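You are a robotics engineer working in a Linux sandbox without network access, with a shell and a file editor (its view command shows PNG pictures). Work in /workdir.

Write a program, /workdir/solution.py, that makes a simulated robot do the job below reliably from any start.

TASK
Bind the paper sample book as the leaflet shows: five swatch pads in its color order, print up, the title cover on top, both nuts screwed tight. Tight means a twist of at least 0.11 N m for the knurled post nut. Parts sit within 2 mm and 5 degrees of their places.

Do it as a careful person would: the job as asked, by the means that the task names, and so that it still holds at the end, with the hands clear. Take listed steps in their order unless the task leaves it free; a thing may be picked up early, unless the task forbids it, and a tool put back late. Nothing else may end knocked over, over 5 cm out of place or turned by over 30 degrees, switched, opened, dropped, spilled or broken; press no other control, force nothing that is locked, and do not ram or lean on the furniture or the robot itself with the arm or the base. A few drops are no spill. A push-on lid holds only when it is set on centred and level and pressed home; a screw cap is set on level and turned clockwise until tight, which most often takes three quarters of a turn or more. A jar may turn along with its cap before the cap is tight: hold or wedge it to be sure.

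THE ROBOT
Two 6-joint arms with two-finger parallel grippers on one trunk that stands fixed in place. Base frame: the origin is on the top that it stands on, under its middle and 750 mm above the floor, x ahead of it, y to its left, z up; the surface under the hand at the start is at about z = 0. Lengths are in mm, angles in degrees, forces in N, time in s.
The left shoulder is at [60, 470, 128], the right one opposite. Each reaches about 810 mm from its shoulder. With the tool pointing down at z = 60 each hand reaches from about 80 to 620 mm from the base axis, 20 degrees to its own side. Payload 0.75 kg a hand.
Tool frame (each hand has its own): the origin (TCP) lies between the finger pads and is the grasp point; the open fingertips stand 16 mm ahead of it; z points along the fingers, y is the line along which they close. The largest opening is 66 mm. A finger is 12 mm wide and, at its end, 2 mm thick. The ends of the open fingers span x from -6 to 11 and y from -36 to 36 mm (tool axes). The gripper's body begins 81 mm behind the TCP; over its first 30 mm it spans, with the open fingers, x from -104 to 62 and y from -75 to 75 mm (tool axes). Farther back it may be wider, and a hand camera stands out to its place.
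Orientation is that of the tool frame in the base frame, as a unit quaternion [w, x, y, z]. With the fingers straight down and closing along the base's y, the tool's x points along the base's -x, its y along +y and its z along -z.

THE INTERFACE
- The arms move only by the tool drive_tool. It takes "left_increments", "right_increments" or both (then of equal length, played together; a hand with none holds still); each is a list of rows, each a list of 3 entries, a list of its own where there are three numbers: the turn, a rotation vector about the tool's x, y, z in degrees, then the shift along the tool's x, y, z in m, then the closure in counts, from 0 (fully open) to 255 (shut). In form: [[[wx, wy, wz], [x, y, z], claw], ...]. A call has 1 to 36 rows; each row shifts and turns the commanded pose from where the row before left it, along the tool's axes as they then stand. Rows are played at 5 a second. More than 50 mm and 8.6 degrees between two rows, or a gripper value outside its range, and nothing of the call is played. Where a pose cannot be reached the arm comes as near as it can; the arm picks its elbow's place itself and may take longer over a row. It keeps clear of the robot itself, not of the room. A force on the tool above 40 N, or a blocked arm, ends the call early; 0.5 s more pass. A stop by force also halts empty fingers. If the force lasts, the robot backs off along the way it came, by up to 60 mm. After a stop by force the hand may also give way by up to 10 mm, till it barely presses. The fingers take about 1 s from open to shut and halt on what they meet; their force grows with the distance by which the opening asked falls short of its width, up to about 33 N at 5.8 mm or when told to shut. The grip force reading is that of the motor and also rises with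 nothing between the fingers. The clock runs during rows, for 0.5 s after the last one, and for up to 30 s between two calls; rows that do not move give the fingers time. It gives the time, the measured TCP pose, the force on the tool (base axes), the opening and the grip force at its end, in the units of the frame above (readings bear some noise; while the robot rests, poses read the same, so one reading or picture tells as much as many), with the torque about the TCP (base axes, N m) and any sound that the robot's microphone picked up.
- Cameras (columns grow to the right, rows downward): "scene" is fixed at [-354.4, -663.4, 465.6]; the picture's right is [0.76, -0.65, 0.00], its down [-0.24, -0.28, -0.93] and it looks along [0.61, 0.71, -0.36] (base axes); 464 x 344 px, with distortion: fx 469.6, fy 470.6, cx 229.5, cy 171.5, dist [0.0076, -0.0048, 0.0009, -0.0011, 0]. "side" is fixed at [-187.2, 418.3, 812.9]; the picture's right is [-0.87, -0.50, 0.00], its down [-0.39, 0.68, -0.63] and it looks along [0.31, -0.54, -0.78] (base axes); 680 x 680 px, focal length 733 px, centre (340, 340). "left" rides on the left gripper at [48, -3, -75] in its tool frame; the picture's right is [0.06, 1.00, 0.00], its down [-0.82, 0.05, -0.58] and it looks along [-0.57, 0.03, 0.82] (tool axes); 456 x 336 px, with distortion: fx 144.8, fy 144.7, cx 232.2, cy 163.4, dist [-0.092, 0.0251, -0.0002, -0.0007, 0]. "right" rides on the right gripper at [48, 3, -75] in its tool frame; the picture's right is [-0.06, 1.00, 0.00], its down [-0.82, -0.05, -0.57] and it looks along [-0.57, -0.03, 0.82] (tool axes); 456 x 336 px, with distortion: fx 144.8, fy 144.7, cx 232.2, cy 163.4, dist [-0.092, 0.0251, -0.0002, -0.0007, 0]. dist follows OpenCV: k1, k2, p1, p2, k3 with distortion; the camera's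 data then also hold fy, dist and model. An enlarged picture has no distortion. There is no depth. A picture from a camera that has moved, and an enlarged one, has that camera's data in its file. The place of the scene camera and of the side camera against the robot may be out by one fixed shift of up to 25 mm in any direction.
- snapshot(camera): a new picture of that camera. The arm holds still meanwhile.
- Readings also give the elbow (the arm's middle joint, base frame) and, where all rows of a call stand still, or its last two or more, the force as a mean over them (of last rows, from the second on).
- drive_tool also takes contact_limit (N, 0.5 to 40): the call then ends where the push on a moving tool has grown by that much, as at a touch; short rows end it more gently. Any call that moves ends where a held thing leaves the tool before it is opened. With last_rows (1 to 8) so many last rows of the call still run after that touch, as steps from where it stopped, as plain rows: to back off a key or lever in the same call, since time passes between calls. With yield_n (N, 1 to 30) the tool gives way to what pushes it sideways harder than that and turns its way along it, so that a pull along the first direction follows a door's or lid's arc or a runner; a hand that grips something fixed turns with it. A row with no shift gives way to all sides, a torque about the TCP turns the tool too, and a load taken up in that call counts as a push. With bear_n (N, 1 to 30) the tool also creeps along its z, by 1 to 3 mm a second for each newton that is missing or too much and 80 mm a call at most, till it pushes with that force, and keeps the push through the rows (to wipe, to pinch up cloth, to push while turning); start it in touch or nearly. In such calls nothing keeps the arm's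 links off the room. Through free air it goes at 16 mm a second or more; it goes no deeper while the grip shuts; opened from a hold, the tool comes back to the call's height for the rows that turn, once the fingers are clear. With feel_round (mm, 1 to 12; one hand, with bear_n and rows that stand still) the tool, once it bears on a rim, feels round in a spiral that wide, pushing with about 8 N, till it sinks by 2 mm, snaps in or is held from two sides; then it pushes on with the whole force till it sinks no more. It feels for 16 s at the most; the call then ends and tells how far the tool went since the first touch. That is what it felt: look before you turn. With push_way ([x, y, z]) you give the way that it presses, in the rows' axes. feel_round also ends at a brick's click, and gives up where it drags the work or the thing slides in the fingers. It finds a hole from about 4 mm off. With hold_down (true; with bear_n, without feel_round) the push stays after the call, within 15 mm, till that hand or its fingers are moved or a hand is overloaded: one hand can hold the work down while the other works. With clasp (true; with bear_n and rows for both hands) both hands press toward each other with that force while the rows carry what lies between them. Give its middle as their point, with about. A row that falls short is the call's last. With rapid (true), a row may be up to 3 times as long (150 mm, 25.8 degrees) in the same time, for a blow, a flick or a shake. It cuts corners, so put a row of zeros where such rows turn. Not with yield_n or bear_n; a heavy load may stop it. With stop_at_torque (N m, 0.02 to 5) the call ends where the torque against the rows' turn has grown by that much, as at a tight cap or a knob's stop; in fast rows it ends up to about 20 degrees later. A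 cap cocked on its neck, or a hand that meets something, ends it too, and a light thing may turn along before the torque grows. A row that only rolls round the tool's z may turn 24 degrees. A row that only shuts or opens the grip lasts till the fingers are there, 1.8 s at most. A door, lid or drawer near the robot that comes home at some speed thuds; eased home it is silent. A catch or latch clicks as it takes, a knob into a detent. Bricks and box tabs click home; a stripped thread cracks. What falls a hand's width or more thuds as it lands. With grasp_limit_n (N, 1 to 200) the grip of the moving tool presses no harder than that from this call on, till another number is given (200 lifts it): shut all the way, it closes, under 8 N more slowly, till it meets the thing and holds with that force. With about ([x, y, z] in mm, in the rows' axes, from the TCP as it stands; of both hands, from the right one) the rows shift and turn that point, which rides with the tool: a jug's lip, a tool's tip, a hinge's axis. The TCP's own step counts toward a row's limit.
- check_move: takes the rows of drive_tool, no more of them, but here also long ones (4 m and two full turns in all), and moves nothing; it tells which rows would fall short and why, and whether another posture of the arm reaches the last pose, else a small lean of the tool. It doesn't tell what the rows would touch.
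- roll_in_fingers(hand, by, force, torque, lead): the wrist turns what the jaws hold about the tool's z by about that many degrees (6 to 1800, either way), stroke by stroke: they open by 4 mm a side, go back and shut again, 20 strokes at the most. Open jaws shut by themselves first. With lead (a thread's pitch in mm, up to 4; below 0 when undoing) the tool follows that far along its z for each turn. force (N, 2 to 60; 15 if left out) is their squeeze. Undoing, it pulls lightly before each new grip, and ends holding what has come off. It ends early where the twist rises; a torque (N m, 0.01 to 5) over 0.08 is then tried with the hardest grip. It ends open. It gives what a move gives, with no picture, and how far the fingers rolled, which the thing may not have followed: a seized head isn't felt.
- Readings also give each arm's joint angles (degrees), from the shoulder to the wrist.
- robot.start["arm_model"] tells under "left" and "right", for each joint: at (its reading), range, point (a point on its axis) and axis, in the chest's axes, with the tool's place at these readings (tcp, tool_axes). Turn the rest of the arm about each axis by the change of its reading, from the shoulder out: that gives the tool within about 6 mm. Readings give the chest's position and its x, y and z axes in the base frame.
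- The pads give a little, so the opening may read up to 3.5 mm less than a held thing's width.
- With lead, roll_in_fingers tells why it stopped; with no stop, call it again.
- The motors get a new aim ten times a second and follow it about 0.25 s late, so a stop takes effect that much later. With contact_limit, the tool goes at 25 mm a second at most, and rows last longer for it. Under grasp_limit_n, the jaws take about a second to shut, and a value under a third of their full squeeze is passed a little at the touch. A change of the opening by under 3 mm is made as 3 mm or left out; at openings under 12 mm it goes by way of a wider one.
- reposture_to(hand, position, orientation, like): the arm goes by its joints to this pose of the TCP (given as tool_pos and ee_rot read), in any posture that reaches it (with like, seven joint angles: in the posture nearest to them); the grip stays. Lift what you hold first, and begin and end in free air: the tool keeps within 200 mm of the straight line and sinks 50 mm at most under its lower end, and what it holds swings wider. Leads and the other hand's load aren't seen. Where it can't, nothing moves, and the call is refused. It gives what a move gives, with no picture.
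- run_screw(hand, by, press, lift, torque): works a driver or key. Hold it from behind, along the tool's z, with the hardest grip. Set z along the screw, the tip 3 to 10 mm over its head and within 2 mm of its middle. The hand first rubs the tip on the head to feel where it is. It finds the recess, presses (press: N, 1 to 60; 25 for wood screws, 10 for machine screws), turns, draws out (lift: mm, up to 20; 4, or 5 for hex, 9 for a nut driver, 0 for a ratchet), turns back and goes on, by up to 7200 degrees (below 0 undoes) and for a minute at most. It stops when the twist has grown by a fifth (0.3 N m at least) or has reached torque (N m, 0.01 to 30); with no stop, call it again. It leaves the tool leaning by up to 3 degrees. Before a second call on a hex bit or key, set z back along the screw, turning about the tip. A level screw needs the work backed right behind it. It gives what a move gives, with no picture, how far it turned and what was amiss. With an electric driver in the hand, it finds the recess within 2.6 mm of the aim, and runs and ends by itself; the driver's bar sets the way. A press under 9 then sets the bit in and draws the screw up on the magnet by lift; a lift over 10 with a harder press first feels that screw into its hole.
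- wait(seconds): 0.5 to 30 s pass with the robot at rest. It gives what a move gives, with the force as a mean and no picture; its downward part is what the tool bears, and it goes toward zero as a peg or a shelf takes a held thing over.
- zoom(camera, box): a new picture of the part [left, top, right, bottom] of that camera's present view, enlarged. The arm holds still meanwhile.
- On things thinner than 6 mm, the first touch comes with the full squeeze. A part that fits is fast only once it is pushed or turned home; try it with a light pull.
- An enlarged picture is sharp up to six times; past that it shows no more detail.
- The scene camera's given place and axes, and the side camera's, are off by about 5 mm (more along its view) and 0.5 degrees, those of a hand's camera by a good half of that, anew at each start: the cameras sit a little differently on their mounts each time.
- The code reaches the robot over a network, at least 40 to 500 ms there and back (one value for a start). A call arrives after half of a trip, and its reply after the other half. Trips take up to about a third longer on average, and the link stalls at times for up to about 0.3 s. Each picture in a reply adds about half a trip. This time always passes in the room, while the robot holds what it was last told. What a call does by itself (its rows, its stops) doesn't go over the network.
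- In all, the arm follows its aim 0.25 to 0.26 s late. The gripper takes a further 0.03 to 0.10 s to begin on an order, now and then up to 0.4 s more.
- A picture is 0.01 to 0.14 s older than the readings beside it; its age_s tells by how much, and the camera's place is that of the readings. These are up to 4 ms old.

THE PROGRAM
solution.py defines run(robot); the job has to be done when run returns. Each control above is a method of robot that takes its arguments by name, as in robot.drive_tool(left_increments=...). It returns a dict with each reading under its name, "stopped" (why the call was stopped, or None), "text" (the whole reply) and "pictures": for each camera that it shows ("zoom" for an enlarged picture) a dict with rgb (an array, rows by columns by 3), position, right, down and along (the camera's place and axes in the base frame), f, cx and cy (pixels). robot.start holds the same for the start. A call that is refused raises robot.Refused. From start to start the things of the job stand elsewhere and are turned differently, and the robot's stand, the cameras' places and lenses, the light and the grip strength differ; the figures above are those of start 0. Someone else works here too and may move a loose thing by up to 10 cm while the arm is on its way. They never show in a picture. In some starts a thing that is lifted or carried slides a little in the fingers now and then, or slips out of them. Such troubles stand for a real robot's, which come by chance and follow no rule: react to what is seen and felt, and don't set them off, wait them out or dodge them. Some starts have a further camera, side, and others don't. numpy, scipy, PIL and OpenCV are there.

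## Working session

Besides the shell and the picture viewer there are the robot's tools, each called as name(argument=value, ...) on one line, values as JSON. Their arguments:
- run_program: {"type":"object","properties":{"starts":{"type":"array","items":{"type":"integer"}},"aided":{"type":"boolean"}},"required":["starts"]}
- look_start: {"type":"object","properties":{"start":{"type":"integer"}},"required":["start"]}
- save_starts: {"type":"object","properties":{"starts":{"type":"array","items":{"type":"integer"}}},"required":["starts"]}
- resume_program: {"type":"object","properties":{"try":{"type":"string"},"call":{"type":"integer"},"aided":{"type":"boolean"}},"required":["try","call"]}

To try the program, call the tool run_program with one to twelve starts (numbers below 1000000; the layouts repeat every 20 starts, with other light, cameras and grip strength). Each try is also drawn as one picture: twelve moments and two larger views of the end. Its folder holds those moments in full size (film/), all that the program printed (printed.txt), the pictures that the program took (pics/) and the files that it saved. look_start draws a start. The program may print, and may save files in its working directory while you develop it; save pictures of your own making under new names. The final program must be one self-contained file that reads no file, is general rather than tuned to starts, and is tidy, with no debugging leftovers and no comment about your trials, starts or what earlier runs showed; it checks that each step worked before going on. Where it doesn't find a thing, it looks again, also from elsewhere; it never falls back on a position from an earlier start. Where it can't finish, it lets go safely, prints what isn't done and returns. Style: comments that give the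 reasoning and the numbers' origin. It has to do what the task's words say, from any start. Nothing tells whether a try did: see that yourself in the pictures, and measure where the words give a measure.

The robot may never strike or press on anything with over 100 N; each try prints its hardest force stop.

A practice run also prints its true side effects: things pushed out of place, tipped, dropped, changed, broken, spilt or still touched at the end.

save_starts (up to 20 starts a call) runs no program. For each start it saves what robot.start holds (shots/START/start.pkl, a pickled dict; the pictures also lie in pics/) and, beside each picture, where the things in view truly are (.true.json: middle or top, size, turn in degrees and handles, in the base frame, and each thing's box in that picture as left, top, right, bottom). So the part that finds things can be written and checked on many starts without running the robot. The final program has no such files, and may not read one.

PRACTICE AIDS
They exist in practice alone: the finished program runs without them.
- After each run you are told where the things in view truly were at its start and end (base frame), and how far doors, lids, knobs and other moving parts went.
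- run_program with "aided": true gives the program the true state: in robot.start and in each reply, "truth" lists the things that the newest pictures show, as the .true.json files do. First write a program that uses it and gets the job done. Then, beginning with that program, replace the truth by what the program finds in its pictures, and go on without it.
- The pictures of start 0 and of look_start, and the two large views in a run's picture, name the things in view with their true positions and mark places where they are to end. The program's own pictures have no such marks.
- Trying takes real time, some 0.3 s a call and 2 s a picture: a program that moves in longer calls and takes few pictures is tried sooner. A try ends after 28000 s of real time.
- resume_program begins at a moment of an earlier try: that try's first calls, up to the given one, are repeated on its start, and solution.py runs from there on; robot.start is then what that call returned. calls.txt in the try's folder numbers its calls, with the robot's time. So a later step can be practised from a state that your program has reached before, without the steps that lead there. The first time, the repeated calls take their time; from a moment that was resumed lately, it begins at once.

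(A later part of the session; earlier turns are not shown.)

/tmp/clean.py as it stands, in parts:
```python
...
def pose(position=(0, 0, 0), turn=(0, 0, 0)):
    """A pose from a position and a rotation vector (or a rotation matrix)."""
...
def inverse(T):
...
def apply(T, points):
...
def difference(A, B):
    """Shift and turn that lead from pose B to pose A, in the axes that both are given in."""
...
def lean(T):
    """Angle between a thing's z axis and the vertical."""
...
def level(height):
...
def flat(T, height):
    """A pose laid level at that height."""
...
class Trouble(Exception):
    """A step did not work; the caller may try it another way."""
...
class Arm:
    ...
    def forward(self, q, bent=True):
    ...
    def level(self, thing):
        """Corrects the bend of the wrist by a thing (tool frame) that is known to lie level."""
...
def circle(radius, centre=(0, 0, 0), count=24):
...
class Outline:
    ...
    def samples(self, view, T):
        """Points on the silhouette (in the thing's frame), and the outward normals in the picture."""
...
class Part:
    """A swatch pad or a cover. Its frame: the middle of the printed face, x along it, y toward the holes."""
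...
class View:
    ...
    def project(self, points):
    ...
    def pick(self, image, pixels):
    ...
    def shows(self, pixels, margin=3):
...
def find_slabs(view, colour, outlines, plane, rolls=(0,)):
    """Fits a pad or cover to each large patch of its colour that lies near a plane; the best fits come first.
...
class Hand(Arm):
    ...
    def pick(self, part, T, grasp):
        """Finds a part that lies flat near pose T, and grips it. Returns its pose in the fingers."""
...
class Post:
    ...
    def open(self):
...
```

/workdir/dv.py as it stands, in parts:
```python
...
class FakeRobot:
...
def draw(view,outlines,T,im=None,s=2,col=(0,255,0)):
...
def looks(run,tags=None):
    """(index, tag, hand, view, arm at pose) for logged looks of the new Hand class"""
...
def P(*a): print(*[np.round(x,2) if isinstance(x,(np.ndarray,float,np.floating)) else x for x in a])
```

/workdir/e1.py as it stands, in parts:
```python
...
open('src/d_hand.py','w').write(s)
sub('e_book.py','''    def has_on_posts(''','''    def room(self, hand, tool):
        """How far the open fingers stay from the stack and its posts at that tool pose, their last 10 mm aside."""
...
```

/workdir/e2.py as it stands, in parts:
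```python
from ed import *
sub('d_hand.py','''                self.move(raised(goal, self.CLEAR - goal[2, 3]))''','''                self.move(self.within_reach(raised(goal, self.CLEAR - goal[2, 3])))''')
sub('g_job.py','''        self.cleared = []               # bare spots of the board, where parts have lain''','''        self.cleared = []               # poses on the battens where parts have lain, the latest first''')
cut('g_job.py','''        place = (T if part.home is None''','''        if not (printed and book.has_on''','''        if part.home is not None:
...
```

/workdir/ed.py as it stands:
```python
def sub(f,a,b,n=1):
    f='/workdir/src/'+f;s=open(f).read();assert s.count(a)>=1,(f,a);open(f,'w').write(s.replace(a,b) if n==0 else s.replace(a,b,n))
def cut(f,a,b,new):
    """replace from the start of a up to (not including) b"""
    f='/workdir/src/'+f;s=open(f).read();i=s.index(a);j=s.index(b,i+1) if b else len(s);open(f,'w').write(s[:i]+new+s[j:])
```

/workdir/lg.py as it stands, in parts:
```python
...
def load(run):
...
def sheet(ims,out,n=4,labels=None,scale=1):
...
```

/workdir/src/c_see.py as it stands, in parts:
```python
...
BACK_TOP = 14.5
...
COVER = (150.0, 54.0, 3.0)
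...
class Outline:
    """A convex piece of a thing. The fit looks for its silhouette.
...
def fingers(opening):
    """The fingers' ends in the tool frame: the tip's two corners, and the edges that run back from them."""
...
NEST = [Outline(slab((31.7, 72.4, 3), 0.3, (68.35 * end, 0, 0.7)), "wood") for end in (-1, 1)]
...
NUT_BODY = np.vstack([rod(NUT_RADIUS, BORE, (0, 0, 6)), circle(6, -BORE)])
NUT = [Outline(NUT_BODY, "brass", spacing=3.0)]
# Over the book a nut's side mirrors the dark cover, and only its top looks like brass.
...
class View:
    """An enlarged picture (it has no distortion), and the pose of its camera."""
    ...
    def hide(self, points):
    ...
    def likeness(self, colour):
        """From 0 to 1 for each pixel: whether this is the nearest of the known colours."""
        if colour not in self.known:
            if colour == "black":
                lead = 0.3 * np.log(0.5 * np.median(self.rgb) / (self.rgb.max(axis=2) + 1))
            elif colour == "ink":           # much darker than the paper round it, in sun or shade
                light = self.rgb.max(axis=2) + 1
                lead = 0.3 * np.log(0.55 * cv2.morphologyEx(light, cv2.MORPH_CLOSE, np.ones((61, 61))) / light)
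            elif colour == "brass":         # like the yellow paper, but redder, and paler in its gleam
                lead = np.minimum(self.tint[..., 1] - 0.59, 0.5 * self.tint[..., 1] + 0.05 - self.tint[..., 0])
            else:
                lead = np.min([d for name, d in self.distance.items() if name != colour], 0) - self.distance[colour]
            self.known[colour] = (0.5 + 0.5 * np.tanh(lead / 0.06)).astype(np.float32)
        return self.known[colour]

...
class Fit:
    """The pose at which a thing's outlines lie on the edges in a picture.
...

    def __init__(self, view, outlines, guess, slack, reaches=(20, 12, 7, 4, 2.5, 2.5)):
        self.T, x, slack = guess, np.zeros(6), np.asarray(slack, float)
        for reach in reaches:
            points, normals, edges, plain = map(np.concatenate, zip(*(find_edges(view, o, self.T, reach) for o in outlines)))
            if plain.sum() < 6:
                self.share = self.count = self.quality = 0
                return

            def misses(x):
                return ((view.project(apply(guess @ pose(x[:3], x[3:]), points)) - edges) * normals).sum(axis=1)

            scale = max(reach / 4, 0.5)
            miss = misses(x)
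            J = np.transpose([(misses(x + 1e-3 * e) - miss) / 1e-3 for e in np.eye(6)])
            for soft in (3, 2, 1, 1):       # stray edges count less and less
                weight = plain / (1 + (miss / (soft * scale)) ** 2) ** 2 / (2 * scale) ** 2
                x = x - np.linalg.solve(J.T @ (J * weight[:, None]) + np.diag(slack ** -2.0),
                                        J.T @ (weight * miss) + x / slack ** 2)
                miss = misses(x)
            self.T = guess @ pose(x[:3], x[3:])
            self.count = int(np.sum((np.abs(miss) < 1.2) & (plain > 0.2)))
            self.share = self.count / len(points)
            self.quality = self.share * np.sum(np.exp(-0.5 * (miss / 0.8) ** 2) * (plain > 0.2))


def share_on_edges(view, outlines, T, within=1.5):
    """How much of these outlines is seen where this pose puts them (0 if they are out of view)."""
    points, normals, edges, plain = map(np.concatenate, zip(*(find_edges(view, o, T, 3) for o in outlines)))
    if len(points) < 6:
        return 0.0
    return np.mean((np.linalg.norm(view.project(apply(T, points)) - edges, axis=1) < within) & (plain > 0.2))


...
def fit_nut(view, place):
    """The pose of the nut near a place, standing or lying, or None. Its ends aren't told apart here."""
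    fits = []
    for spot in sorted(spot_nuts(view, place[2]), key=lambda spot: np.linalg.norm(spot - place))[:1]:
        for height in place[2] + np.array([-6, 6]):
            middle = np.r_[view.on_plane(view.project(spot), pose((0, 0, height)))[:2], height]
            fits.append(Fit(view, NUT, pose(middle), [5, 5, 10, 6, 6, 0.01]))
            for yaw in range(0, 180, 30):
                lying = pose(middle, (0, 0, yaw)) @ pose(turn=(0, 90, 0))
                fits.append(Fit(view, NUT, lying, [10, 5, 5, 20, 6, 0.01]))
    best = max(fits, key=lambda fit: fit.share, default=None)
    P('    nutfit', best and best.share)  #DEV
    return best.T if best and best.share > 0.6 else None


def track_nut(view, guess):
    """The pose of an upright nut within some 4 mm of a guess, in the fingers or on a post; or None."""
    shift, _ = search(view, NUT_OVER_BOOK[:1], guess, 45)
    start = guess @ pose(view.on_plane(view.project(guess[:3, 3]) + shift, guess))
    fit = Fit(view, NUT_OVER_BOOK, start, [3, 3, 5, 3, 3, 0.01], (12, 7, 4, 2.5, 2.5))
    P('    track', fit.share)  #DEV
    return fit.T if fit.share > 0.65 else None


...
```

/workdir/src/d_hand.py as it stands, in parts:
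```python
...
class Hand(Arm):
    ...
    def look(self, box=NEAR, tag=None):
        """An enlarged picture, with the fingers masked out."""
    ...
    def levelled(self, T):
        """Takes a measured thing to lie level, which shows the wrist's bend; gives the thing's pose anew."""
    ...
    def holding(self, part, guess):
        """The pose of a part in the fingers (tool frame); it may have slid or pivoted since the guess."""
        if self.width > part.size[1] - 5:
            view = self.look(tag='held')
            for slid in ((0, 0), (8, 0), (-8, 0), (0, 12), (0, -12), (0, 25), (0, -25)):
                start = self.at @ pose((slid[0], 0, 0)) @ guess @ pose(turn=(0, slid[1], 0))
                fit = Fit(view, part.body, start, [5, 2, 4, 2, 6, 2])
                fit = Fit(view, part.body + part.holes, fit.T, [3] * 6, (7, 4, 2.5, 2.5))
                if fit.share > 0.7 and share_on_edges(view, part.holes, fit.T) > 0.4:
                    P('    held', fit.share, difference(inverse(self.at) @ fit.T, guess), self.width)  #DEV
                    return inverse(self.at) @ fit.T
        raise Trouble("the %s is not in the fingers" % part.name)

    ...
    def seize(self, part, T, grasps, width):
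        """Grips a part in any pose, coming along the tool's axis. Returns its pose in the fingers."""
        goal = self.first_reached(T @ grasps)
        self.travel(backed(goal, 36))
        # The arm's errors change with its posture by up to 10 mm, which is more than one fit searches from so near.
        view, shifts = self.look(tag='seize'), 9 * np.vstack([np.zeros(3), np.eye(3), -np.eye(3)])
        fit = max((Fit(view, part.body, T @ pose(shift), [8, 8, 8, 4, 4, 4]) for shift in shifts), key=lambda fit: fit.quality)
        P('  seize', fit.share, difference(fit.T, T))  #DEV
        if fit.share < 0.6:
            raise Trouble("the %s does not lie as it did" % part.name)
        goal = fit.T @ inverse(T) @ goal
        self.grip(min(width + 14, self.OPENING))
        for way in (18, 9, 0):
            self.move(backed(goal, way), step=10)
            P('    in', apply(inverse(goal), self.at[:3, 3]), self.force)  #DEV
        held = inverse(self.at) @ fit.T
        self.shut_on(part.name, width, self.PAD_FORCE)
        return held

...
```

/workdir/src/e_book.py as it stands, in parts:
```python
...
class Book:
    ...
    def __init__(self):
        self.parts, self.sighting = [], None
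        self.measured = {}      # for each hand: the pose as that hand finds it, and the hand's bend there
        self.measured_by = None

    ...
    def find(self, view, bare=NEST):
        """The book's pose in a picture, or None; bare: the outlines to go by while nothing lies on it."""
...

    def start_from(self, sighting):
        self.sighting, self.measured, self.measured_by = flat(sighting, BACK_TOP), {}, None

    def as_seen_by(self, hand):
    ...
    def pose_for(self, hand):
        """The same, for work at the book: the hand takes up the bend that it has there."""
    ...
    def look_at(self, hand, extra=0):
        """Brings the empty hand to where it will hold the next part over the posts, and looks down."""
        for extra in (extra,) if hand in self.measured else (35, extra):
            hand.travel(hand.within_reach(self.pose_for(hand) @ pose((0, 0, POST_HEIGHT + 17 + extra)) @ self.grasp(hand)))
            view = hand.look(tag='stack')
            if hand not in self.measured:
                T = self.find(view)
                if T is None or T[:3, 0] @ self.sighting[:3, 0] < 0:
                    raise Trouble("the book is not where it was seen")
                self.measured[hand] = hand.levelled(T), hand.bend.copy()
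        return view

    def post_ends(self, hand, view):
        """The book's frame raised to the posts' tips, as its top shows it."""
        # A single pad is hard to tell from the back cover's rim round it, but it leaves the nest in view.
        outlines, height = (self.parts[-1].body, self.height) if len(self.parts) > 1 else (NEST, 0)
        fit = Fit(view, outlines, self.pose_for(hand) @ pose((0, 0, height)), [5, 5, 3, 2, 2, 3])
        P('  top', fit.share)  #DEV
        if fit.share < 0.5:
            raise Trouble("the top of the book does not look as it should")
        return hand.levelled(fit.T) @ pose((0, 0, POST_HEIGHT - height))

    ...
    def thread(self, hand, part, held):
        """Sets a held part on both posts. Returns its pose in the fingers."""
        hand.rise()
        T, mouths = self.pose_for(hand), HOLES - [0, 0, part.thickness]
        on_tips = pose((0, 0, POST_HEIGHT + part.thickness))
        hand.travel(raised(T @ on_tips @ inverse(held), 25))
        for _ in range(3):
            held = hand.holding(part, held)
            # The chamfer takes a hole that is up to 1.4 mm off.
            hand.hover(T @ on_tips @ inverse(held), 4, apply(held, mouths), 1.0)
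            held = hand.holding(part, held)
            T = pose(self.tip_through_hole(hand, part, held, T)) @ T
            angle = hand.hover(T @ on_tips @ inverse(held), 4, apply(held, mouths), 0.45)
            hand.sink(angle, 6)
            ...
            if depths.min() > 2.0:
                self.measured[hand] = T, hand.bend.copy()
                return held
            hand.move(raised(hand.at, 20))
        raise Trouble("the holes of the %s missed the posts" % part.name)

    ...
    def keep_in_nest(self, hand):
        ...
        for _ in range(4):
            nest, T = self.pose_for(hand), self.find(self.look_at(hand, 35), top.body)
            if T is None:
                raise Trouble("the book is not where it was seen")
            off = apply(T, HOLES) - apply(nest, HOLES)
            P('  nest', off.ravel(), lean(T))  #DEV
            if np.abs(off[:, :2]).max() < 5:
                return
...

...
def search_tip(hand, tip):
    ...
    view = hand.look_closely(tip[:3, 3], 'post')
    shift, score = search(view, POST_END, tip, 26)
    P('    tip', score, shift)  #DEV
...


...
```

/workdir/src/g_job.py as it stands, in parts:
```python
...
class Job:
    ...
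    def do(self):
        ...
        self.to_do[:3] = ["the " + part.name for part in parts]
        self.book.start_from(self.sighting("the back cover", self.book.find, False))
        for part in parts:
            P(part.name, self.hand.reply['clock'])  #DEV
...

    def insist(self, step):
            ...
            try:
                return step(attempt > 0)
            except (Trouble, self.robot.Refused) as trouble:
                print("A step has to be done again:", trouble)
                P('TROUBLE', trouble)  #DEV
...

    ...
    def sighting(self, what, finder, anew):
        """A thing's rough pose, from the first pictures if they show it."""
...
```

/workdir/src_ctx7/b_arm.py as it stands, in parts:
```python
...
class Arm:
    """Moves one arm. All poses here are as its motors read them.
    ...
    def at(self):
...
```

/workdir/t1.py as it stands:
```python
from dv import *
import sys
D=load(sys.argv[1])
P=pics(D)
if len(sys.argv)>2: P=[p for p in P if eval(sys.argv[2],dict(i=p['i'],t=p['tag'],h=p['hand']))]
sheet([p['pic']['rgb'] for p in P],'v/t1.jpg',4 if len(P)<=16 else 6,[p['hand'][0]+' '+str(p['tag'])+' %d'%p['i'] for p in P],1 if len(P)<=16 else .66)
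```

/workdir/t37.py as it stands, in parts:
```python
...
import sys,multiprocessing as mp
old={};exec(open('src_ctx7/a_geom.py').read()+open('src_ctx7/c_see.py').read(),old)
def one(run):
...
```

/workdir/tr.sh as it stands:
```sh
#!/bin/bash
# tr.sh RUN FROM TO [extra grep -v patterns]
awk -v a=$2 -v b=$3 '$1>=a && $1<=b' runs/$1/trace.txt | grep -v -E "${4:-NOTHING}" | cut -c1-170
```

View /workdir/v/t1.jpg

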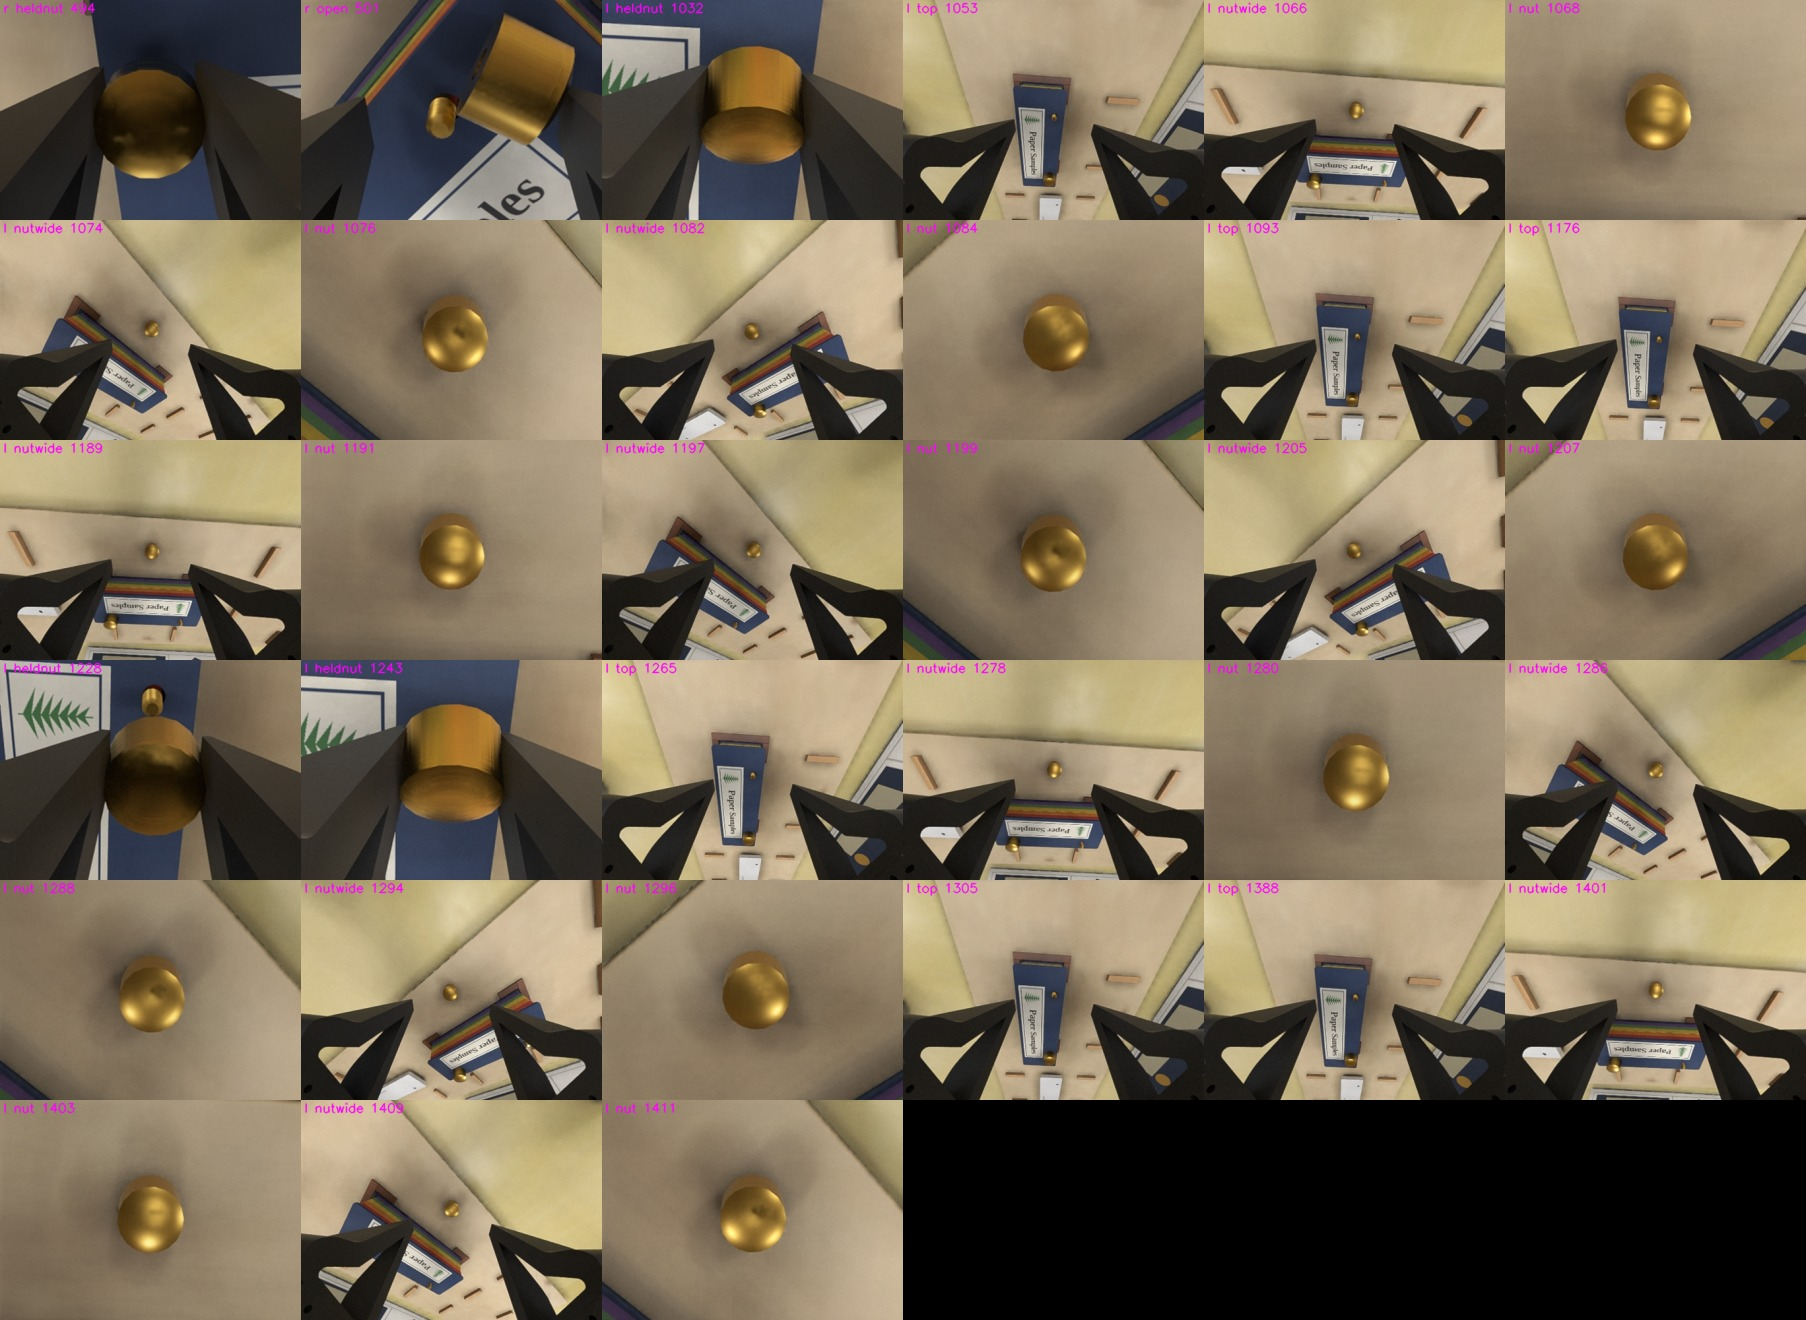

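```bash
cd /workdir && ./tr.sh 041_start409 440 496 "hover|touch"; grep -h -B1 "  heldnut" runs/041_*/trace.txt runs/027_*/trace.txt | grep -v '^--' | paste - - | awk '{$1="";$4="";print}' | cut -c1-70 | paste - - ; cat > t39.py <<'E'
# collect nut pictures
from dv import *
out=[]
for p in sorted(glob.glob('runs/02[3-9]*')+glob.glob('runs/04[1-9]*')):
    run=os.path.basename(p)
    try: D=load(run)
    except Exception: continue
    opens=0
    for i,(n,k,r) in enumerate(D['calls']):
        if n=='zoom' and D['calls'][i-1][1][0] in('nut','nutnear','heldnut','open') and 'truth' in r:
            tag,q,bend,mount,width=D['calls'][i-1][1][:5]
            opens+=tag=='open'
            if tag=='open' and opens%5!=1: continue
            if 'arm_model' not in D['start']: break
            a=Arm(FakeRobot(D['start']),k['camera']);a.bend=bend;at=a.forward(q)
            ts=[t for t in r['truth'] if 'nut' in t['name']]
            if not ts: continue
            t=min(ts,key=lambda t:np.linalg.norm(t['centre'][:2]-at[:2,3]))
            out.append(dict(run=run,i=i,tag=tag,at=at,mount=mount,width=width,pic=r['pictures']['zoom'],t=t))
pickle.dump(out,open('nuts.pkl','wb'))
import collections;print(collections.Counter(o['tag'] for o in out))
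E
python3 t39.py; ls -la nuts.pkl
```

```text
 442 post [48. 16.  0.] 546.9
 447   top 0.91
 449     track 0.13
 451     tip 0.31 [ 7 20]
 457   spot [133.47 -81.78  13.  ] 1
 459     nutfit 0.71
 459     bore 0 1.0
 459   nut [136.13 -81.54   6.43] [-0.01  0.04  1.  ] right
 469     nutfit 0.73
 469   near [-1.47  1.9  -0.52]
 473   grip 17.1 22.0
 478     track 0.99
 478     heldnut [ 2.33 -0.11 11.65] 0.05 17.1
 484     tip 0.32 [ 4 22]
 495     track 0.75
 495     heldnut [-0.35 -0.41 13.72] 2.44 15.9
 495   on post 6.3 [-3.12  2.27 -6.3 ] [-0.4 -0.8  9.3]
 track 0.96  heldnut [ 2.32 -0.07 11.33] 1.77 17.0	 track 0.98  heldnut [ 2.32 -0.09 11.17] 0.88 17.0
 track 0.99  heldnut [ 1.82 -0.09 14.27] 1.63 17.2	 track 0.98  heldnut [ 1.84 -0.09 14.22] 0.92 17.0
 track 0.98  heldnut [ 1.68 -0.09 13.72] 0.53 16.5	 track 0.96  heldnut [ 1.73 -0.04 13.37] 0.49 16.5
 track 0.85  heldnut [ 2.08 0.52 12.35] 0.7 16.8	 track 1.0  heldnut [ 2.06 0.56 12.13] 0.92 16.8
 track 0.99  heldnut [ 2.07 0.09 12.54] 1.46 16.7	 track 0.98  heldnut [ 2.1 0.07 12.42] 1.1 16.7
 track 0.87  heldnut [ 3.45 0.47 12.95] 0.9 16.8	 track 0.99  heldnut [ 3.54 0.46 12.72] 0.95 16.7
 track 0.99  heldnut [ 2.33 -0.11 11.65] 0.05 17.1	 track 0.75  heldnut [-0.35 -0.41 13.72] 2.44 15.9
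 track 1.0  heldnut [ 2.94 -0.08 9.84] 0.85 16.8	 track 0.93  heldnut [ 3.4 -0.08 8.35] 0.92 15.9
 track 0.77  heldnut [4.84 0.29 7.07] 12.99 16.2	 track 0.76  heldnut [4.9 0.29 7.58] 12.46 16.8
 track 0.85  heldnut [ 2.74 0.58 12.33] 1.04 16.8	 track 0.98  heldnut [ 2.71 0.52 12.24] 0.97 16.8
 track 0.83  heldnut [ 2. 0.44 12.95] 0.67 16.8	 track 0.98  heldnut [ 2.02 0.55 12.67] 1.1 16.5
 track 0.99  heldnut [ 2.43 -0.3 11.11] 0.41 16.8	 track 0.98  heldnut [ 3.31 -0.29 10.13] 0.53 15.9
 track 0.98  heldnut [ 3.21 -0.24 10.67] 0.67 16.7	 track 0.99  heldnut [ 3.21 -0.19 10.5 ] 0.91 16.7
 track 0.99  heldnut [ 1.89 -0.21 12.1 ] 1.07 17.0	 track 0.98  heldnut [ 2.07 -0.19 11.45] 0.57 17.0
 track 0.94  heldnut [ 2.85 -0.04 11.9 ] 1.24 17.1	 track 0.98  heldnut [ 3.19 -0.04 11. ] 1.14 16.7
 track 0.9  heldnut [ 3.53 0.59 12.46] 0.54 17.1	 track 0.99  heldnut [ 3.24 0.58 12.12] 0.07 17.1
 track 0.98  heldnut [ 1.75 -0.12 11.25] 0.77 16.7	 track 0.97  heldnut [ 1.77 -0.14 11.03] 1.12 16.7
 track 0.82  heldnut [ 2.24 0.21 11.82] 1.8 16.9	 track 0.99  heldnut [ 2.06 0.26 11.69] 0.9 16.9
 track 0.82  heldnut [ 2.29 0.19 14.61] 1.2 16.7	 track 0.98  heldnut [ 2.56 0.25 13.59] 1.06 16.7
 track 0.93  heldnut [ 1.64 -0.27 10.84] 1.93 15.8	 track 0.99  heldnut [ 1.99 -0.28 9.71] 0.37 15.8
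 track 0.99  heldnut [ 2.38 0.16 11.41] 1.38 16.9	 track 0.98  heldnut [ 2.05 0.18 11.1 ] 0.63 16.9
 track 0.9  heldnut [3.13 0.44 8.28] 1.43 17.1	 track 0.99  heldnut [3. 0.44 8.1 ] 0.27 16.9
 track 0.97  heldnut [ 1.08 -0.15 10.37] 0.35 15.7	 track 0.91  heldnut [ 0.55 -0.16 10.21] 0.28 15.7
 track 0.85  heldnut [ 2.42 0.67 10.99] 0.67 17.1	 track 0.98  heldnut [ 2.99 0.67 10.19] 0.91 16.8
 track 0.88  heldnut [ 3.01 0.37 13.76] 1.99 16.8	 track 0.99  heldnut [ 3.17 0.41 13.5 ] 0.96 16.8
 track 0.98  heldnut [ 2.83 -0.14 10.56] 0.66 16.2	 track 0.98  heldnut [ 2.59 -0.16 10.47] 0.44 15.9
 track 0.98  heldnut [ 2.75 -0.26 13.06] 0.95 17.0	 track 0.97  heldnut [ 2.71 -0.25 12.83] 1.03 17.0
 track 0.98  heldnut [ 2.56 -0.27 11.75] 0.31 16.6	 track 0.98  heldnut [ 2.42 -0.23 11.59] 1.09 16.6
 track 0.86  heldnut [ 2.57 0.34 11.14] 1.28 17.2	 track 0.99  heldnut [ 2.69 0.38 10.97] 1.02 17.2
 track 0.95  heldnut [ 1.87 -0.69 11.56] 1.01 16.9	 track 0.97  heldnut [ 1.8 -0.64 11.54] 0.68 16.9Traceback (most recent call last):
  File "/workdir/t39.py", line 10, in <module>
    if n=='zoom' and D['calls'][i-1][1][0] in('nut','nutnear','heldnut','open') and 'truth' in r:
                     ~~~~~~~~~~~~~~~~~~^^^
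KeyError: 0
ls: cannot access 'nuts.pkl': No such file or directory
```

```bash
cd /workdir && sed -i "s/if n=='zoom' and D\['calls'\]\[i-1\]\[1\]\[0\] in(/if n=='zoom' and D['calls'][i-1][0]=='note' and D['calls'][i-1][1][0] in(/" t39.py && python3 t39.py; python3 t1.py 041_start409 "444<i<451 or 475<i<496"; python3 t20.py 041_start409 knurled,title,back 440 503; grep -h "  tip " runs/041_*/trace.txt runs/027_*/trace.txt runs/035_*/trace.txt | awk '{print int($3*20)/20}' | sort | uniq -c | paste -s
```

```text
Counter({'open': 93, 'nut': 64, 'heldnut': 62, 'nutnear': 41})
441 search title co [274.0, 9.0, 56.0] -86.0 0
441 search knurled  [134.0, -82.0, 7.0] -8.0 0
441 search knurled  [174.0, 1.0, 19.0] 177.0 0
441 search back cov [275.0, 9.0, 38.0] -86.0 0
477 heldnut knurled  [294.0, -45.0, 100.0] 82.0 1
483 post knurled  [295.0, -42.0, 100.0] 82.0 5
483 post knurled  [174.0, 1.0, 19.0] 177.0 0
494 heldnut knurled  [296.0, -45.0, 71.0] 69.0 16
501 open knurled  [292.0, -53.0, 65.0] -69.0 87
501 open knurled  [174.0, 1.0, 19.0] 177.0 0
      2 0.3	      2 0.35	      2 0.4	      7 0.45	     26 0.5	     48 0.55	     41 0.6	    101 0.65	    129 0.7	    114 0.75	     21 0.8
```

View /workdir/v/t1.jpg

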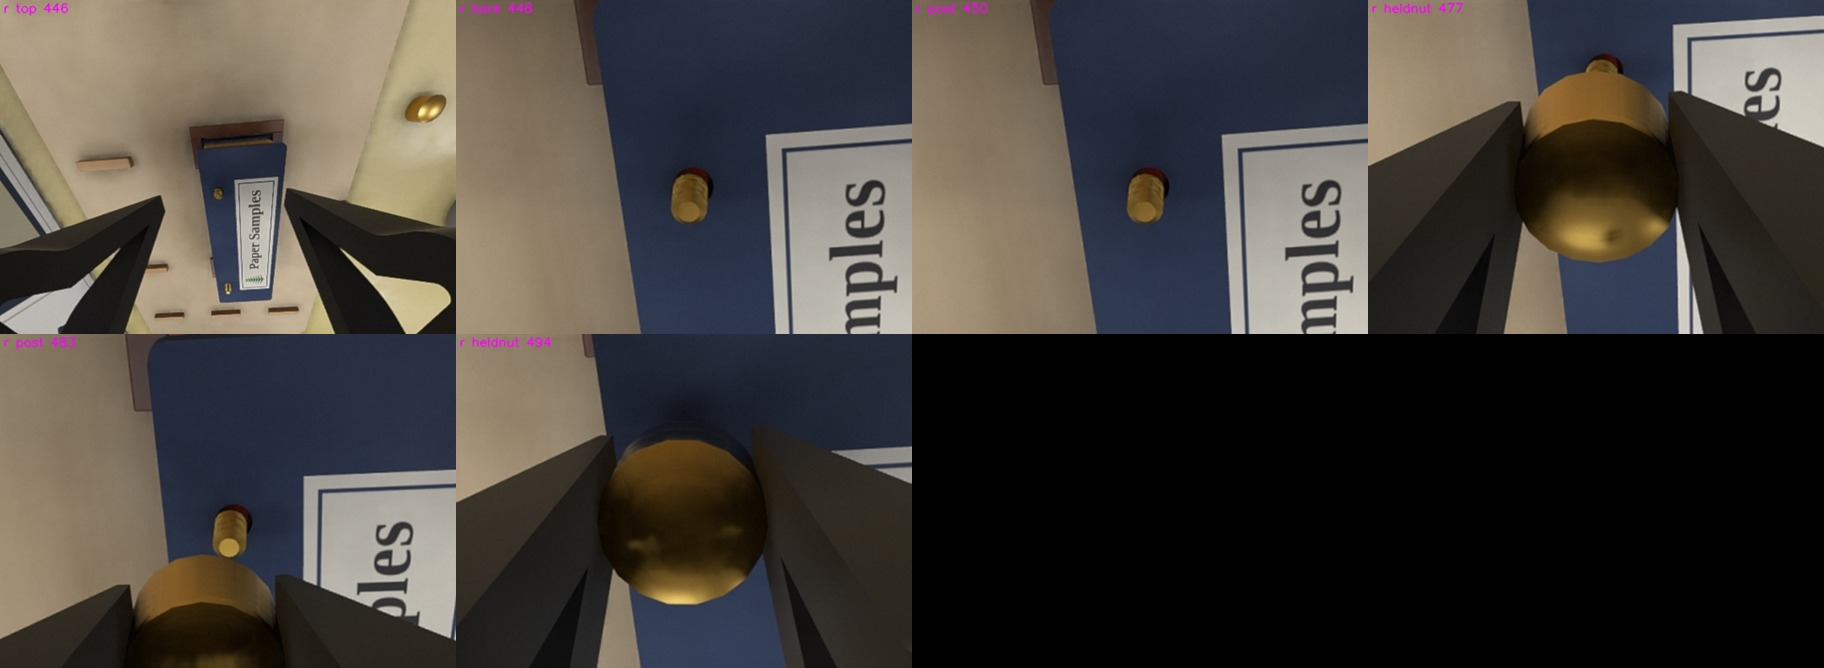

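```bash
cd /workdir && cat > t40.py <<'E'
from dv import *
body=Part('t','navy',COVER).body;ims=[]
for run in sorted(os.path.basename(p) for p in glob.glob('runs/041*')+glob.glob('runs/027*')):
    D=load(run);L=looks(run,['top'])
    for i,o in list(L.items())[:3]:
        v=o['v'];t=[t for t in D['calls'][i][2]['truth'] if 'title' in t['name']][0]
        f0=find_slabs(v,'navy',body,level(57.5))[0];res={}
        T0=flat(f0.T,f0.T[2,3])
        for s in [(x,0,z) for x in(-6,-3,0,3,6) for z in (-4,0,4)]:
            f=Fit(v,body,T0@pose(s),[5,5,3,2,2,3]);d=difference(inverse(T0)@f.T,np.eye(4))
            res.setdefault(tuple(np.round(d[[0,2]]/2.5).astype(int).tolist()),[]).append((f,d))
        P(run[-3:],i,'|'.join(' n%d x%.1f z%.1f lean%.1f sh%.2f q%.0f '%(len(r),r[0][1][0],r[0][1][2],lean(r[0][0].T),r[0][0].share,r[0][0].quality) for r in res.values()))
        if len(res)>1 and len(ims)<6:
            im=None
            for r,c in zip(res.values(),[(0,255,0),(255,0,255),(255,255,0),(0,255,255)]): im=draw(v,body,r[0][0].T,im,3,c)
            ims.append(im[250:1000,450:950])
sheet(ims,'v/t1.jpg',6)
E
python3 t40.py
```

```text
201 492  n3 x-4.4 z0.7 lean1.9 sh0.87 q81 | n12 x0.0 z-0.1 lean0.3 sh0.93 q93 
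201 905  n15 x-0.0 z-0.1 lean1.1 sh0.82 q76 
204 672  n3 x-5.6 z0.9 lean2.3 sh0.85 q82 | n12 x0.0 z-0.1 lean0.3 sh0.98 q106 
204 944  n13 x-0.0 z0.0 lean0.6 sh0.86 q81 | n2 x4.7 z1.0 lean1.7 sh0.77 q65 
206 530  n11 x-0.0 z-0.1 lean0.7 sh0.96 q100 | n3 x4.5 z0.9 lean1.5 sh0.86 q77 | n1 x4.5 z1.3 lean1.4 sh0.84 q74 
206 851  n15 x0.0 z-0.4 lean1.5 sh0.81 q68 
208 428  n15 x0.0 z-0.1 lean0.5 sh0.93 q104 
208 787  n15 x-0.0 z-0.1 lean0.9 sh0.82 q76 
212 474  n14 x0.1 z-0.4 lean1.9 sh0.91 q84 | n1 x4.7 z-1.1 lean0.5 sh1.00 q105 
212 856  n9 x-0.0 z-0.1 lean0.4 sh0.84 q76 | n6 x3.8 z0.6 lean1.2 sh0.75 q61 
213 500  n15 x-0.0 z-0.1 lean0.4 sh0.92 q90 
213 828  n15 x0.1 z-0.6 lean1.4 sh0.77 q59 
215 510  n15 x-0.0 z-0.0 lean0.3 sh1.00 q131 
215 858  n2 x-6.0 z-0.1 lean0.7 sh0.71 q53 | n1 x-6.0 z1.6 lean2.2 sh0.79 q60 | n12 x0.0 z-0.2 lean0.2 sh0.89 q78 
216 656  n14 x-0.0 z-0.1 lean0.5 sh1.00 q107 | n1 x3.9 z1.1 lean1.5 sh0.92 q91 
216 939  n13 x0.0 z-0.4 lean1.5 sh0.76 q61 | n2 x4.3 z-1.0 lean0.1 sh0.88 q82 
216 978  n15 x0.0 z-0.5 lean1.6 sh0.78 q63 
219 532  n15 x-0.1 z-0.0 lean0.2 sh1.00 q133 
219 838  n4 x-5.0 z0.7 lean1.5 sh0.79 q62 | n1 x-5.1 z1.5 lean1.7 sh0.80 q63 | n10 x-0.1 z0.2 lean0.3 sh0.88 q79 
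402 491  n15 x0.0 z-0.1 lean1.0 sh0.90 q87 
402 774  n15 x-0.0 z-0.1 lean0.5 sh0.86 q79 
403 477  n15 x0.0 z-0.1 lean0.1 sh1.00 q107 
403 767  n11 x-0.0 z-0.1 lean0.3 sh0.88 q91 | n4 x3.8 z0.5 lean1.2 sh0.80 q75 
409 446  n12 x0.1 z-0.3 lean2.2 sh0.91 q82 | n3 x5.3 z-1.2 lean0.5 sh0.98 q102 
409 511  n10 x0.1 z-0.3 lean2.2 sh0.88 q77 | n4 x5.2 z-1.2 lean0.5 sh0.99 q100 | n1 x5.3 z-1.3 lean0.5 sh0.99 q100 
409 845  n11 x-0.0 z-0.1 lean0.4 sh0.89 q83 | n4 x4.1 z1.2 lean1.6 sh0.81 q68 
411 693  n5 x-3.8 z-0.9 lean0.5 sh0.95 q97 | n1 x-3.7 z-0.7 lean0.3 sh0.95 q97 | n9 x-0.0 z-0.1 lean1.7 sh0.82 q72 
411 957  n13 x0.1 z-1.0 lean1.7 sh0.82 q70 | n1 x2.5 z-1.4 lean0.8 sh0.82 q72 | n1 x2.5 z-1.0 lean1.0 sh0.82 q72 
417 470  n15 x-0.1 z-0.1 lean0.2 sh1.00 q121 
417 817  n12 x0.0 z-0.1 lean0.5 sh0.80 q70 | n3 x1.6 z-0.4 lean0.2 sh0.84 q76 
```

View /workdir/v/t1.jpg

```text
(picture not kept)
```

```bash
cd /workdir && cat > e4.py <<'E'
from ed import *
sub('c_see.py','''def share_on_edges(''','''def best_fit(view, outlines, guess, slack):
    """One fit can settle on a neighbouring edge, or miss a far one; so it is begun from each side of the guess."""
    starts = [guess @ pose(shift) for shift in np.vstack([np.zeros(3), np.eye(3), -np.eye(3)]) * slack[:3]]
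    best = max((Fit(view, outlines, start, slack) for start in starts), key=lambda fit: fit.quality)
    beside = [Fit(view, outlines, best.T @ pose((along, 0, 0)), slack, Fit.NARROW) for along in (-4.5, 4.5)]
    return max([best] + beside, key=lambda fit: fit.quality)


def share_on_edges(''')
sub('c_see.py','''    def __init__(self, view, outlines, guess, slack, reaches=(20, 12, 7, 4, 2.5, 2.5)):
''','''    NARROW = (7, 4, 2.5, 2.5)       # how far it searches (pixels), round by round

    def __init__(self, view, outlines, guess, slack, reaches=(20, 12) + NARROW):
''')
sub('c_see.py','(12, 7, 4, 2.5, 2.5))','(12,) + Fit.NARROW)')
sub('d_hand.py','(7, 4, 2.5, 2.5))','Fit.NARROW)')
cut('d_hand.py',"        # The arm's errors change with its posture by","        P('  seize'","""        fit = best_fit(self.look(tag='seize'), part.body, T, [9, 9, 9, 4, 4, 4])      # the arm's errors change with its posture
""")
sub('e_book.py','fit = Fit(view, outlines, self.pose_for(hand) @ pose((0, 0, height)),','fit = best_fit(view, outlines, self.pose_for(hand) @ level(height),')
sub('e_book.py','''                if T is None or T[:3, 0] @ self.sighting[:3, 0] < 0:
                    raise Trouble("the book is not where it was seen")
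                self.measured[hand] = hand.levelled(T), hand.bend.copy()
''','''                self.measured[hand] = T, hand.bend.copy()
                self.sighting = flat(T, BACK_TOP)       # only from so near do the posts tell which way round it lies
''')
sub('e_book.py','''                T = self.find(view)
''','''                T = hand.levelled(self.expect(view))
''')
sub('e_book.py','''self.find(self.look_at(hand, 35), top.body)
            if T is None:
                raise Trouble("the book is not where it was seen")
''','''self.expect(self.look_at(hand, 35), top.body)
''')
sub('e_book.py','np.abs(off[:, :2]).max() < 5:','np.abs(off[:, :2]).max() < 7:      # the board itself creeps by up to 5 mm')
sub('e_book.py','''    def start_from(self, sighting):
        self.sighting, self.measured, self.measured_by = flat(sighting, BACK_TOP), {}, None
''','''    def expect(self, view, bare=NEST):
        """The same in a picture that ought to show it."""
        T = self.find(view, bare)
        if T is None:
            self.is_lost = True
            raise Trouble("the book is not where it was seen")
        return T

    def start_from(self, sighting):
        self.sighting, self.measured, self.measured_by, self.is_lost = flat(sighting, BACK_TOP), {}, None, False
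''')
sub('e_book.py','''        self.parts, self.sighting = [], None
''','''        self.parts, self.sighting, self.is_lost = [], None, False
''')
sub('g_job.py','''            try:
                return step(attempt > 0)
''','''            try:
                if self.book.is_lost:
                    self.book.start_from(self.sighting("the book", self.book.find, True))
                return step(attempt > 0)
''')
sub('g_job.py','''        self.book.start_from(self.sighting("the back cover", self.book.find, False))
''','''        self.book.start_from(self.insist(lambda again: self.sighting("the back cover", self.book.find, again)))
''')
sub('e_book.py','POST_END, tip, 26)','POST_END, tip, 50)')
E
python3 e4.py; cat > t41.py <<'E'
from dv import *
import time
body=Part('t','navy',COVER).body;rng=np.random.default_rng(0);S=[]
for run in sorted(os.path.basename(p) for p in glob.glob('runs/041*')+glob.glob('runs/027*')):
    L=looks(run,['top'])
    for i,o in list(L.items())[:2]:
        v=o['v'];f0=find_slabs(v,'navy',body,level(57.5))[0];T0=flat(f0.T,f0.T[2,3]);t=time.time()
        R=[best_fit(v,body,T0@pose(rng.normal(0,3,3),rng.normal(0,1,3)),[5,5,3,2,2,3]) for k in range(5)]
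        S.append('%s:%d spread%.1f q%.0f'%(run[-3:],i,np.ptp([f.T[:3,3] for f in R],axis=0).max(),min(f.quality for f in R)))
print(' | '.join(S),(time.time()-t)/5)
E
python3 t41.py
cat > t42.py <<'E'
from dv import *
import sys
N=pickle.load(open('nuts.pkl','rb'));rng=np.random.default_rng(0)
log=[]
def P(*a): log.append(a)
def view(o):
    v=View(o['pic'],o['at']@o['mount'])
    for f in fingers(o['width']-3): v.hide(apply(o['at'],f.corners+[1.5,0,1.5]))
    return v
if __name__=='__main__':
  R=[];ims=[];lab=[]
  for o in N:
    if o['tag'] in('nut','nutnear'):
        v=view(o);c=np.array(o['t']['centre']);T=fit_nut(v,np.r_[c[:2],13 if o['tag']=='nut' and c[2]<30 else c[2]+rng.normal(0,2)]);sh=log[-1][1] or 0
        e=99 if T is None else abs(min(lean(T),180-lean(T))-min(o['t']['tilt'],180-o['t']['tilt']))
        R.append((sh,e))
        if sh<0.7 or e>5:
            print(o['run'],o['i'],o['tag'],'tilt',o['t']['tilt'],'z',c[2],'share %.2f err %.0f'%(sh,e),None if T is None else np.round(T[:3,3]-c,1))
            ims.append(draw(v,[] if T is None else NUT,np.eye(4) if T is None else T,s=1)[40:300,100:360]);lab.append('%s %d'%(o['run'][-3:],o['i']))
  R=np.array(R);print(len(R),np.percentile(R[:,0],[0,5,25,50]),np.percentile(R[:,1],[50,75,95]))
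  if ims: sheet(ims[:21],'v/t1.jpg',7,lab)
E
python3 t42.py
```

```text
201:492 spread0.0 q93 | 201:905 spread0.2 q76 | 204:672 spread0.1 q106 | 204:944 spread0.2 q81 | 206:530 spread0.1 q101 | 206:851 spread0.6 q80 | 208:428 spread0.1 q106 | 208:787 spread0.8 q77 | 212:474 spread0.2 q105 | 212:856 spread0.5 q75 | 213:500 spread0.2 q89 | 213:828 spread0.6 q80 | 215:510 spread0.1 q131 | 215:858 spread0.2 q77 | 216:656 spread0.0 q107 | 216:939 spread0.2 q82 | 219:532 spread0.3 q132 | 219:838 spread0.5 q78 | 402:491 spread0.2 q87 | 402:774 spread0.2 q79 | 403:477 spread0.1 q107 | 403:767 spread0.1 q91 | 409:446 spread0.2 q102 | 409:511 spread0.2 q100 | 411:693 spread0.4 q97 | 411:957 spread2.0 q71 | 417:470 spread0.5 q121 | 417:817 spread0.3 q79 0.1449514865875244
    nutfit 0.62Traceback (most recent call last):
  File "/workdir/t42.py", line 14, in <module>
    v=view(o);c=np.array(o['t']['centre']);T=fit_nut(v,np.r_[c[:2],13 if o['tag']=='nut' and c[2]<30 else c[2]+rng.normal(0,2)]);sh=log[-1][1] or 0
                                                                                                                                    ~~~^^^^
IndexError: list index out of range
```

View /workdir/v/t1.jpg

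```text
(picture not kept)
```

```bash
cd /workdir && sed -i 's/^def P(\*a): log.append(a)/import dv;dv.P=lambda *a: log.append(a)/' t42.py && python3 t42.py | tail -22 | cut -c1-110; cat > t43.py <<'E'
from t42 import *
I=[];O=[]
for o in N:
    if o['tag'] in('nut','nutnear'):
        v=view(o);c=np.array(o['t']['centre']);T=fit_nut(v,c)
        if T is None or abs(min(lean(T),180-lean(T))-min(o['t']['tilt'],180-o['t']['tilt']))>5: continue
        p,n=NUT[0].samples(v,T);u=v.project(apply(T,p));ok=v.shows(u+5*n)
        I.append(v.pick(v.tint,u-4*n)[ok]);O.append(v.pick(v.tint,u+4*n)[ok])
I=np.vstack(I);O=np.vstack(O)
im=np.full((700,500,3),255,np.uint8)
for A,c in((I,(200,0,0)),(O,(0,0,220))):
    for a,b in A: cv2.circle(im,(int(100+a*400),int(620-b*400)),0,c)
for k in np.arange(0,1.5,.2): cv2.putText(im,'%.1f'%k,(0,int(620-k*400)),0,.4,0);cv2.putText(im,'%.1f'%k,(int(100+k*400),690),0,.4,0)
cv2.polylines(im,[np.int32([(100+a*400,620-b*400) for a,b in((-.1,.59),(.345,.59),(.8,1.5))])],False,(0,150,0))
sheet([im],'v/t1.jpg')
E
python3 t43.py
```

```text
041_start409 994 nut tilt 0 z 19.0 share 0.85 err 15 [ 1.5 -2.6 -4.5]
041_start409 1003 nutnear tilt 0 z 19.0 share 0.68 err 1 [-1.6 -3.  -0.4]
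041_start409 1068 nut tilt 0 z 19.0 share 0.56 err 99 None
041_start409 1076 nut tilt 0 z 19.0 share 0.60 err 99 None
041_start409 1084 nut tilt 0 z 19.0 share 0.59 err 99 None
041_start409 1191 nut tilt 0 z 19.0 share 0.56 err 99 None
041_start409 1199 nut tilt 0 z 19.0 share 0.58 err 99 None
041_start409 1207 nut tilt 0 z 19.0 share 0.81 err 15 [ 1.9 -3.4 -5.5]
041_start409 1218 nutnear tilt 0 z 19.0 share 0.68 err 1 [-1.8 -2.2 -0.3]
041_start409 1280 nut tilt 0 z 19.0 share 0.56 err 99 None
041_start409 1288 nut tilt 0 z 19.0 share 0.59 err 99 None
041_start409 1296 nut tilt 0 z 19.0 share 0.57 err 99 None
041_start409 1403 nut tilt 0 z 19.0 share 0.52 err 99 None
041_start409 1411 nut tilt 0 z 19.0 share 0.60 err 5 [-1.1 -2.5 -0.5]
041_start409 1422 nutnear tilt 0 z 19.0 share 0.68 err 1 [-1.6 -2.4 -0.2]
041_start411 705 nut tilt 0 z 19.0 share 0.55 err 99 None
041_start411 713 nut tilt 0 z 19.0 share 0.64 err 1 [ -6.2 -12.   -2.4]
041_start411 969 nut tilt 0 z 7.0 share 0.64 err 2 [ 5.8 -5.1  0.4]
041_start417 481 nut tilt 0 z 7.0 share 0.62 err 3 [12.8 -2.9  0.1]
041_start417 828 nut tilt 0 z 7.0 share 0.60 err 2 [13.1 -2.2 -0.3]
041_start417 838 nutnear tilt 0 z 7.0 share 0.70 err 1 [11.1 -3.3 -1. ]
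105 [0.   0.56 0.67 0.73] [ 1.    2.24 99.  ]
```

View /workdir/v/t1.jpg

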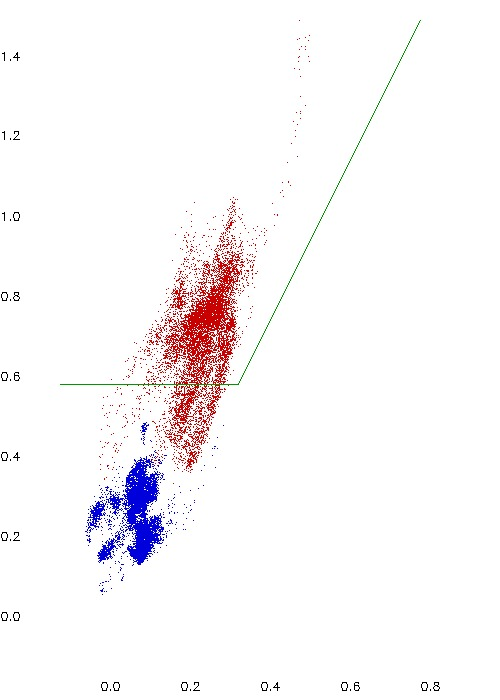

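```bash
cd /workdir && cat > e5.py <<'E'
from ed import *
sub('c_see.py','''            else:
                lead = np.min([d for''','''            elif colour == "warm":          # a nut with its dull side: yellower than the ground, in sun or shade
                warmth = self.tint @ [1, 0.6]
                lead = warmth - max(np.median(warmth) + 0.13, 0.3)
            else:
                lead = np.min([d for''')
sub('c_see.py','NUT = [Outline(NUT_BODY, "brass"','NUT = [Outline(NUT_BODY, "warm"')
sub('c_see.py','[5, 5, 10, 6, 6, 0.01]','[5, 5, 10, 0.7, 0.7, 0.01]')
sub('c_see.py','[10, 5, 5, 20, 6, 0.01]','[10, 5, 5, 20, 1.5, 0.01]')
E
python3 e5.py; python3 t42.py | tail -22 | cut -c1-110
```

```text
027_start216 972 nutnear tilt 87 z 9.0 share 0.00 err 99 None
105 [0.   0.85 0.91 0.94] [0.35 0.62 1.58]
```

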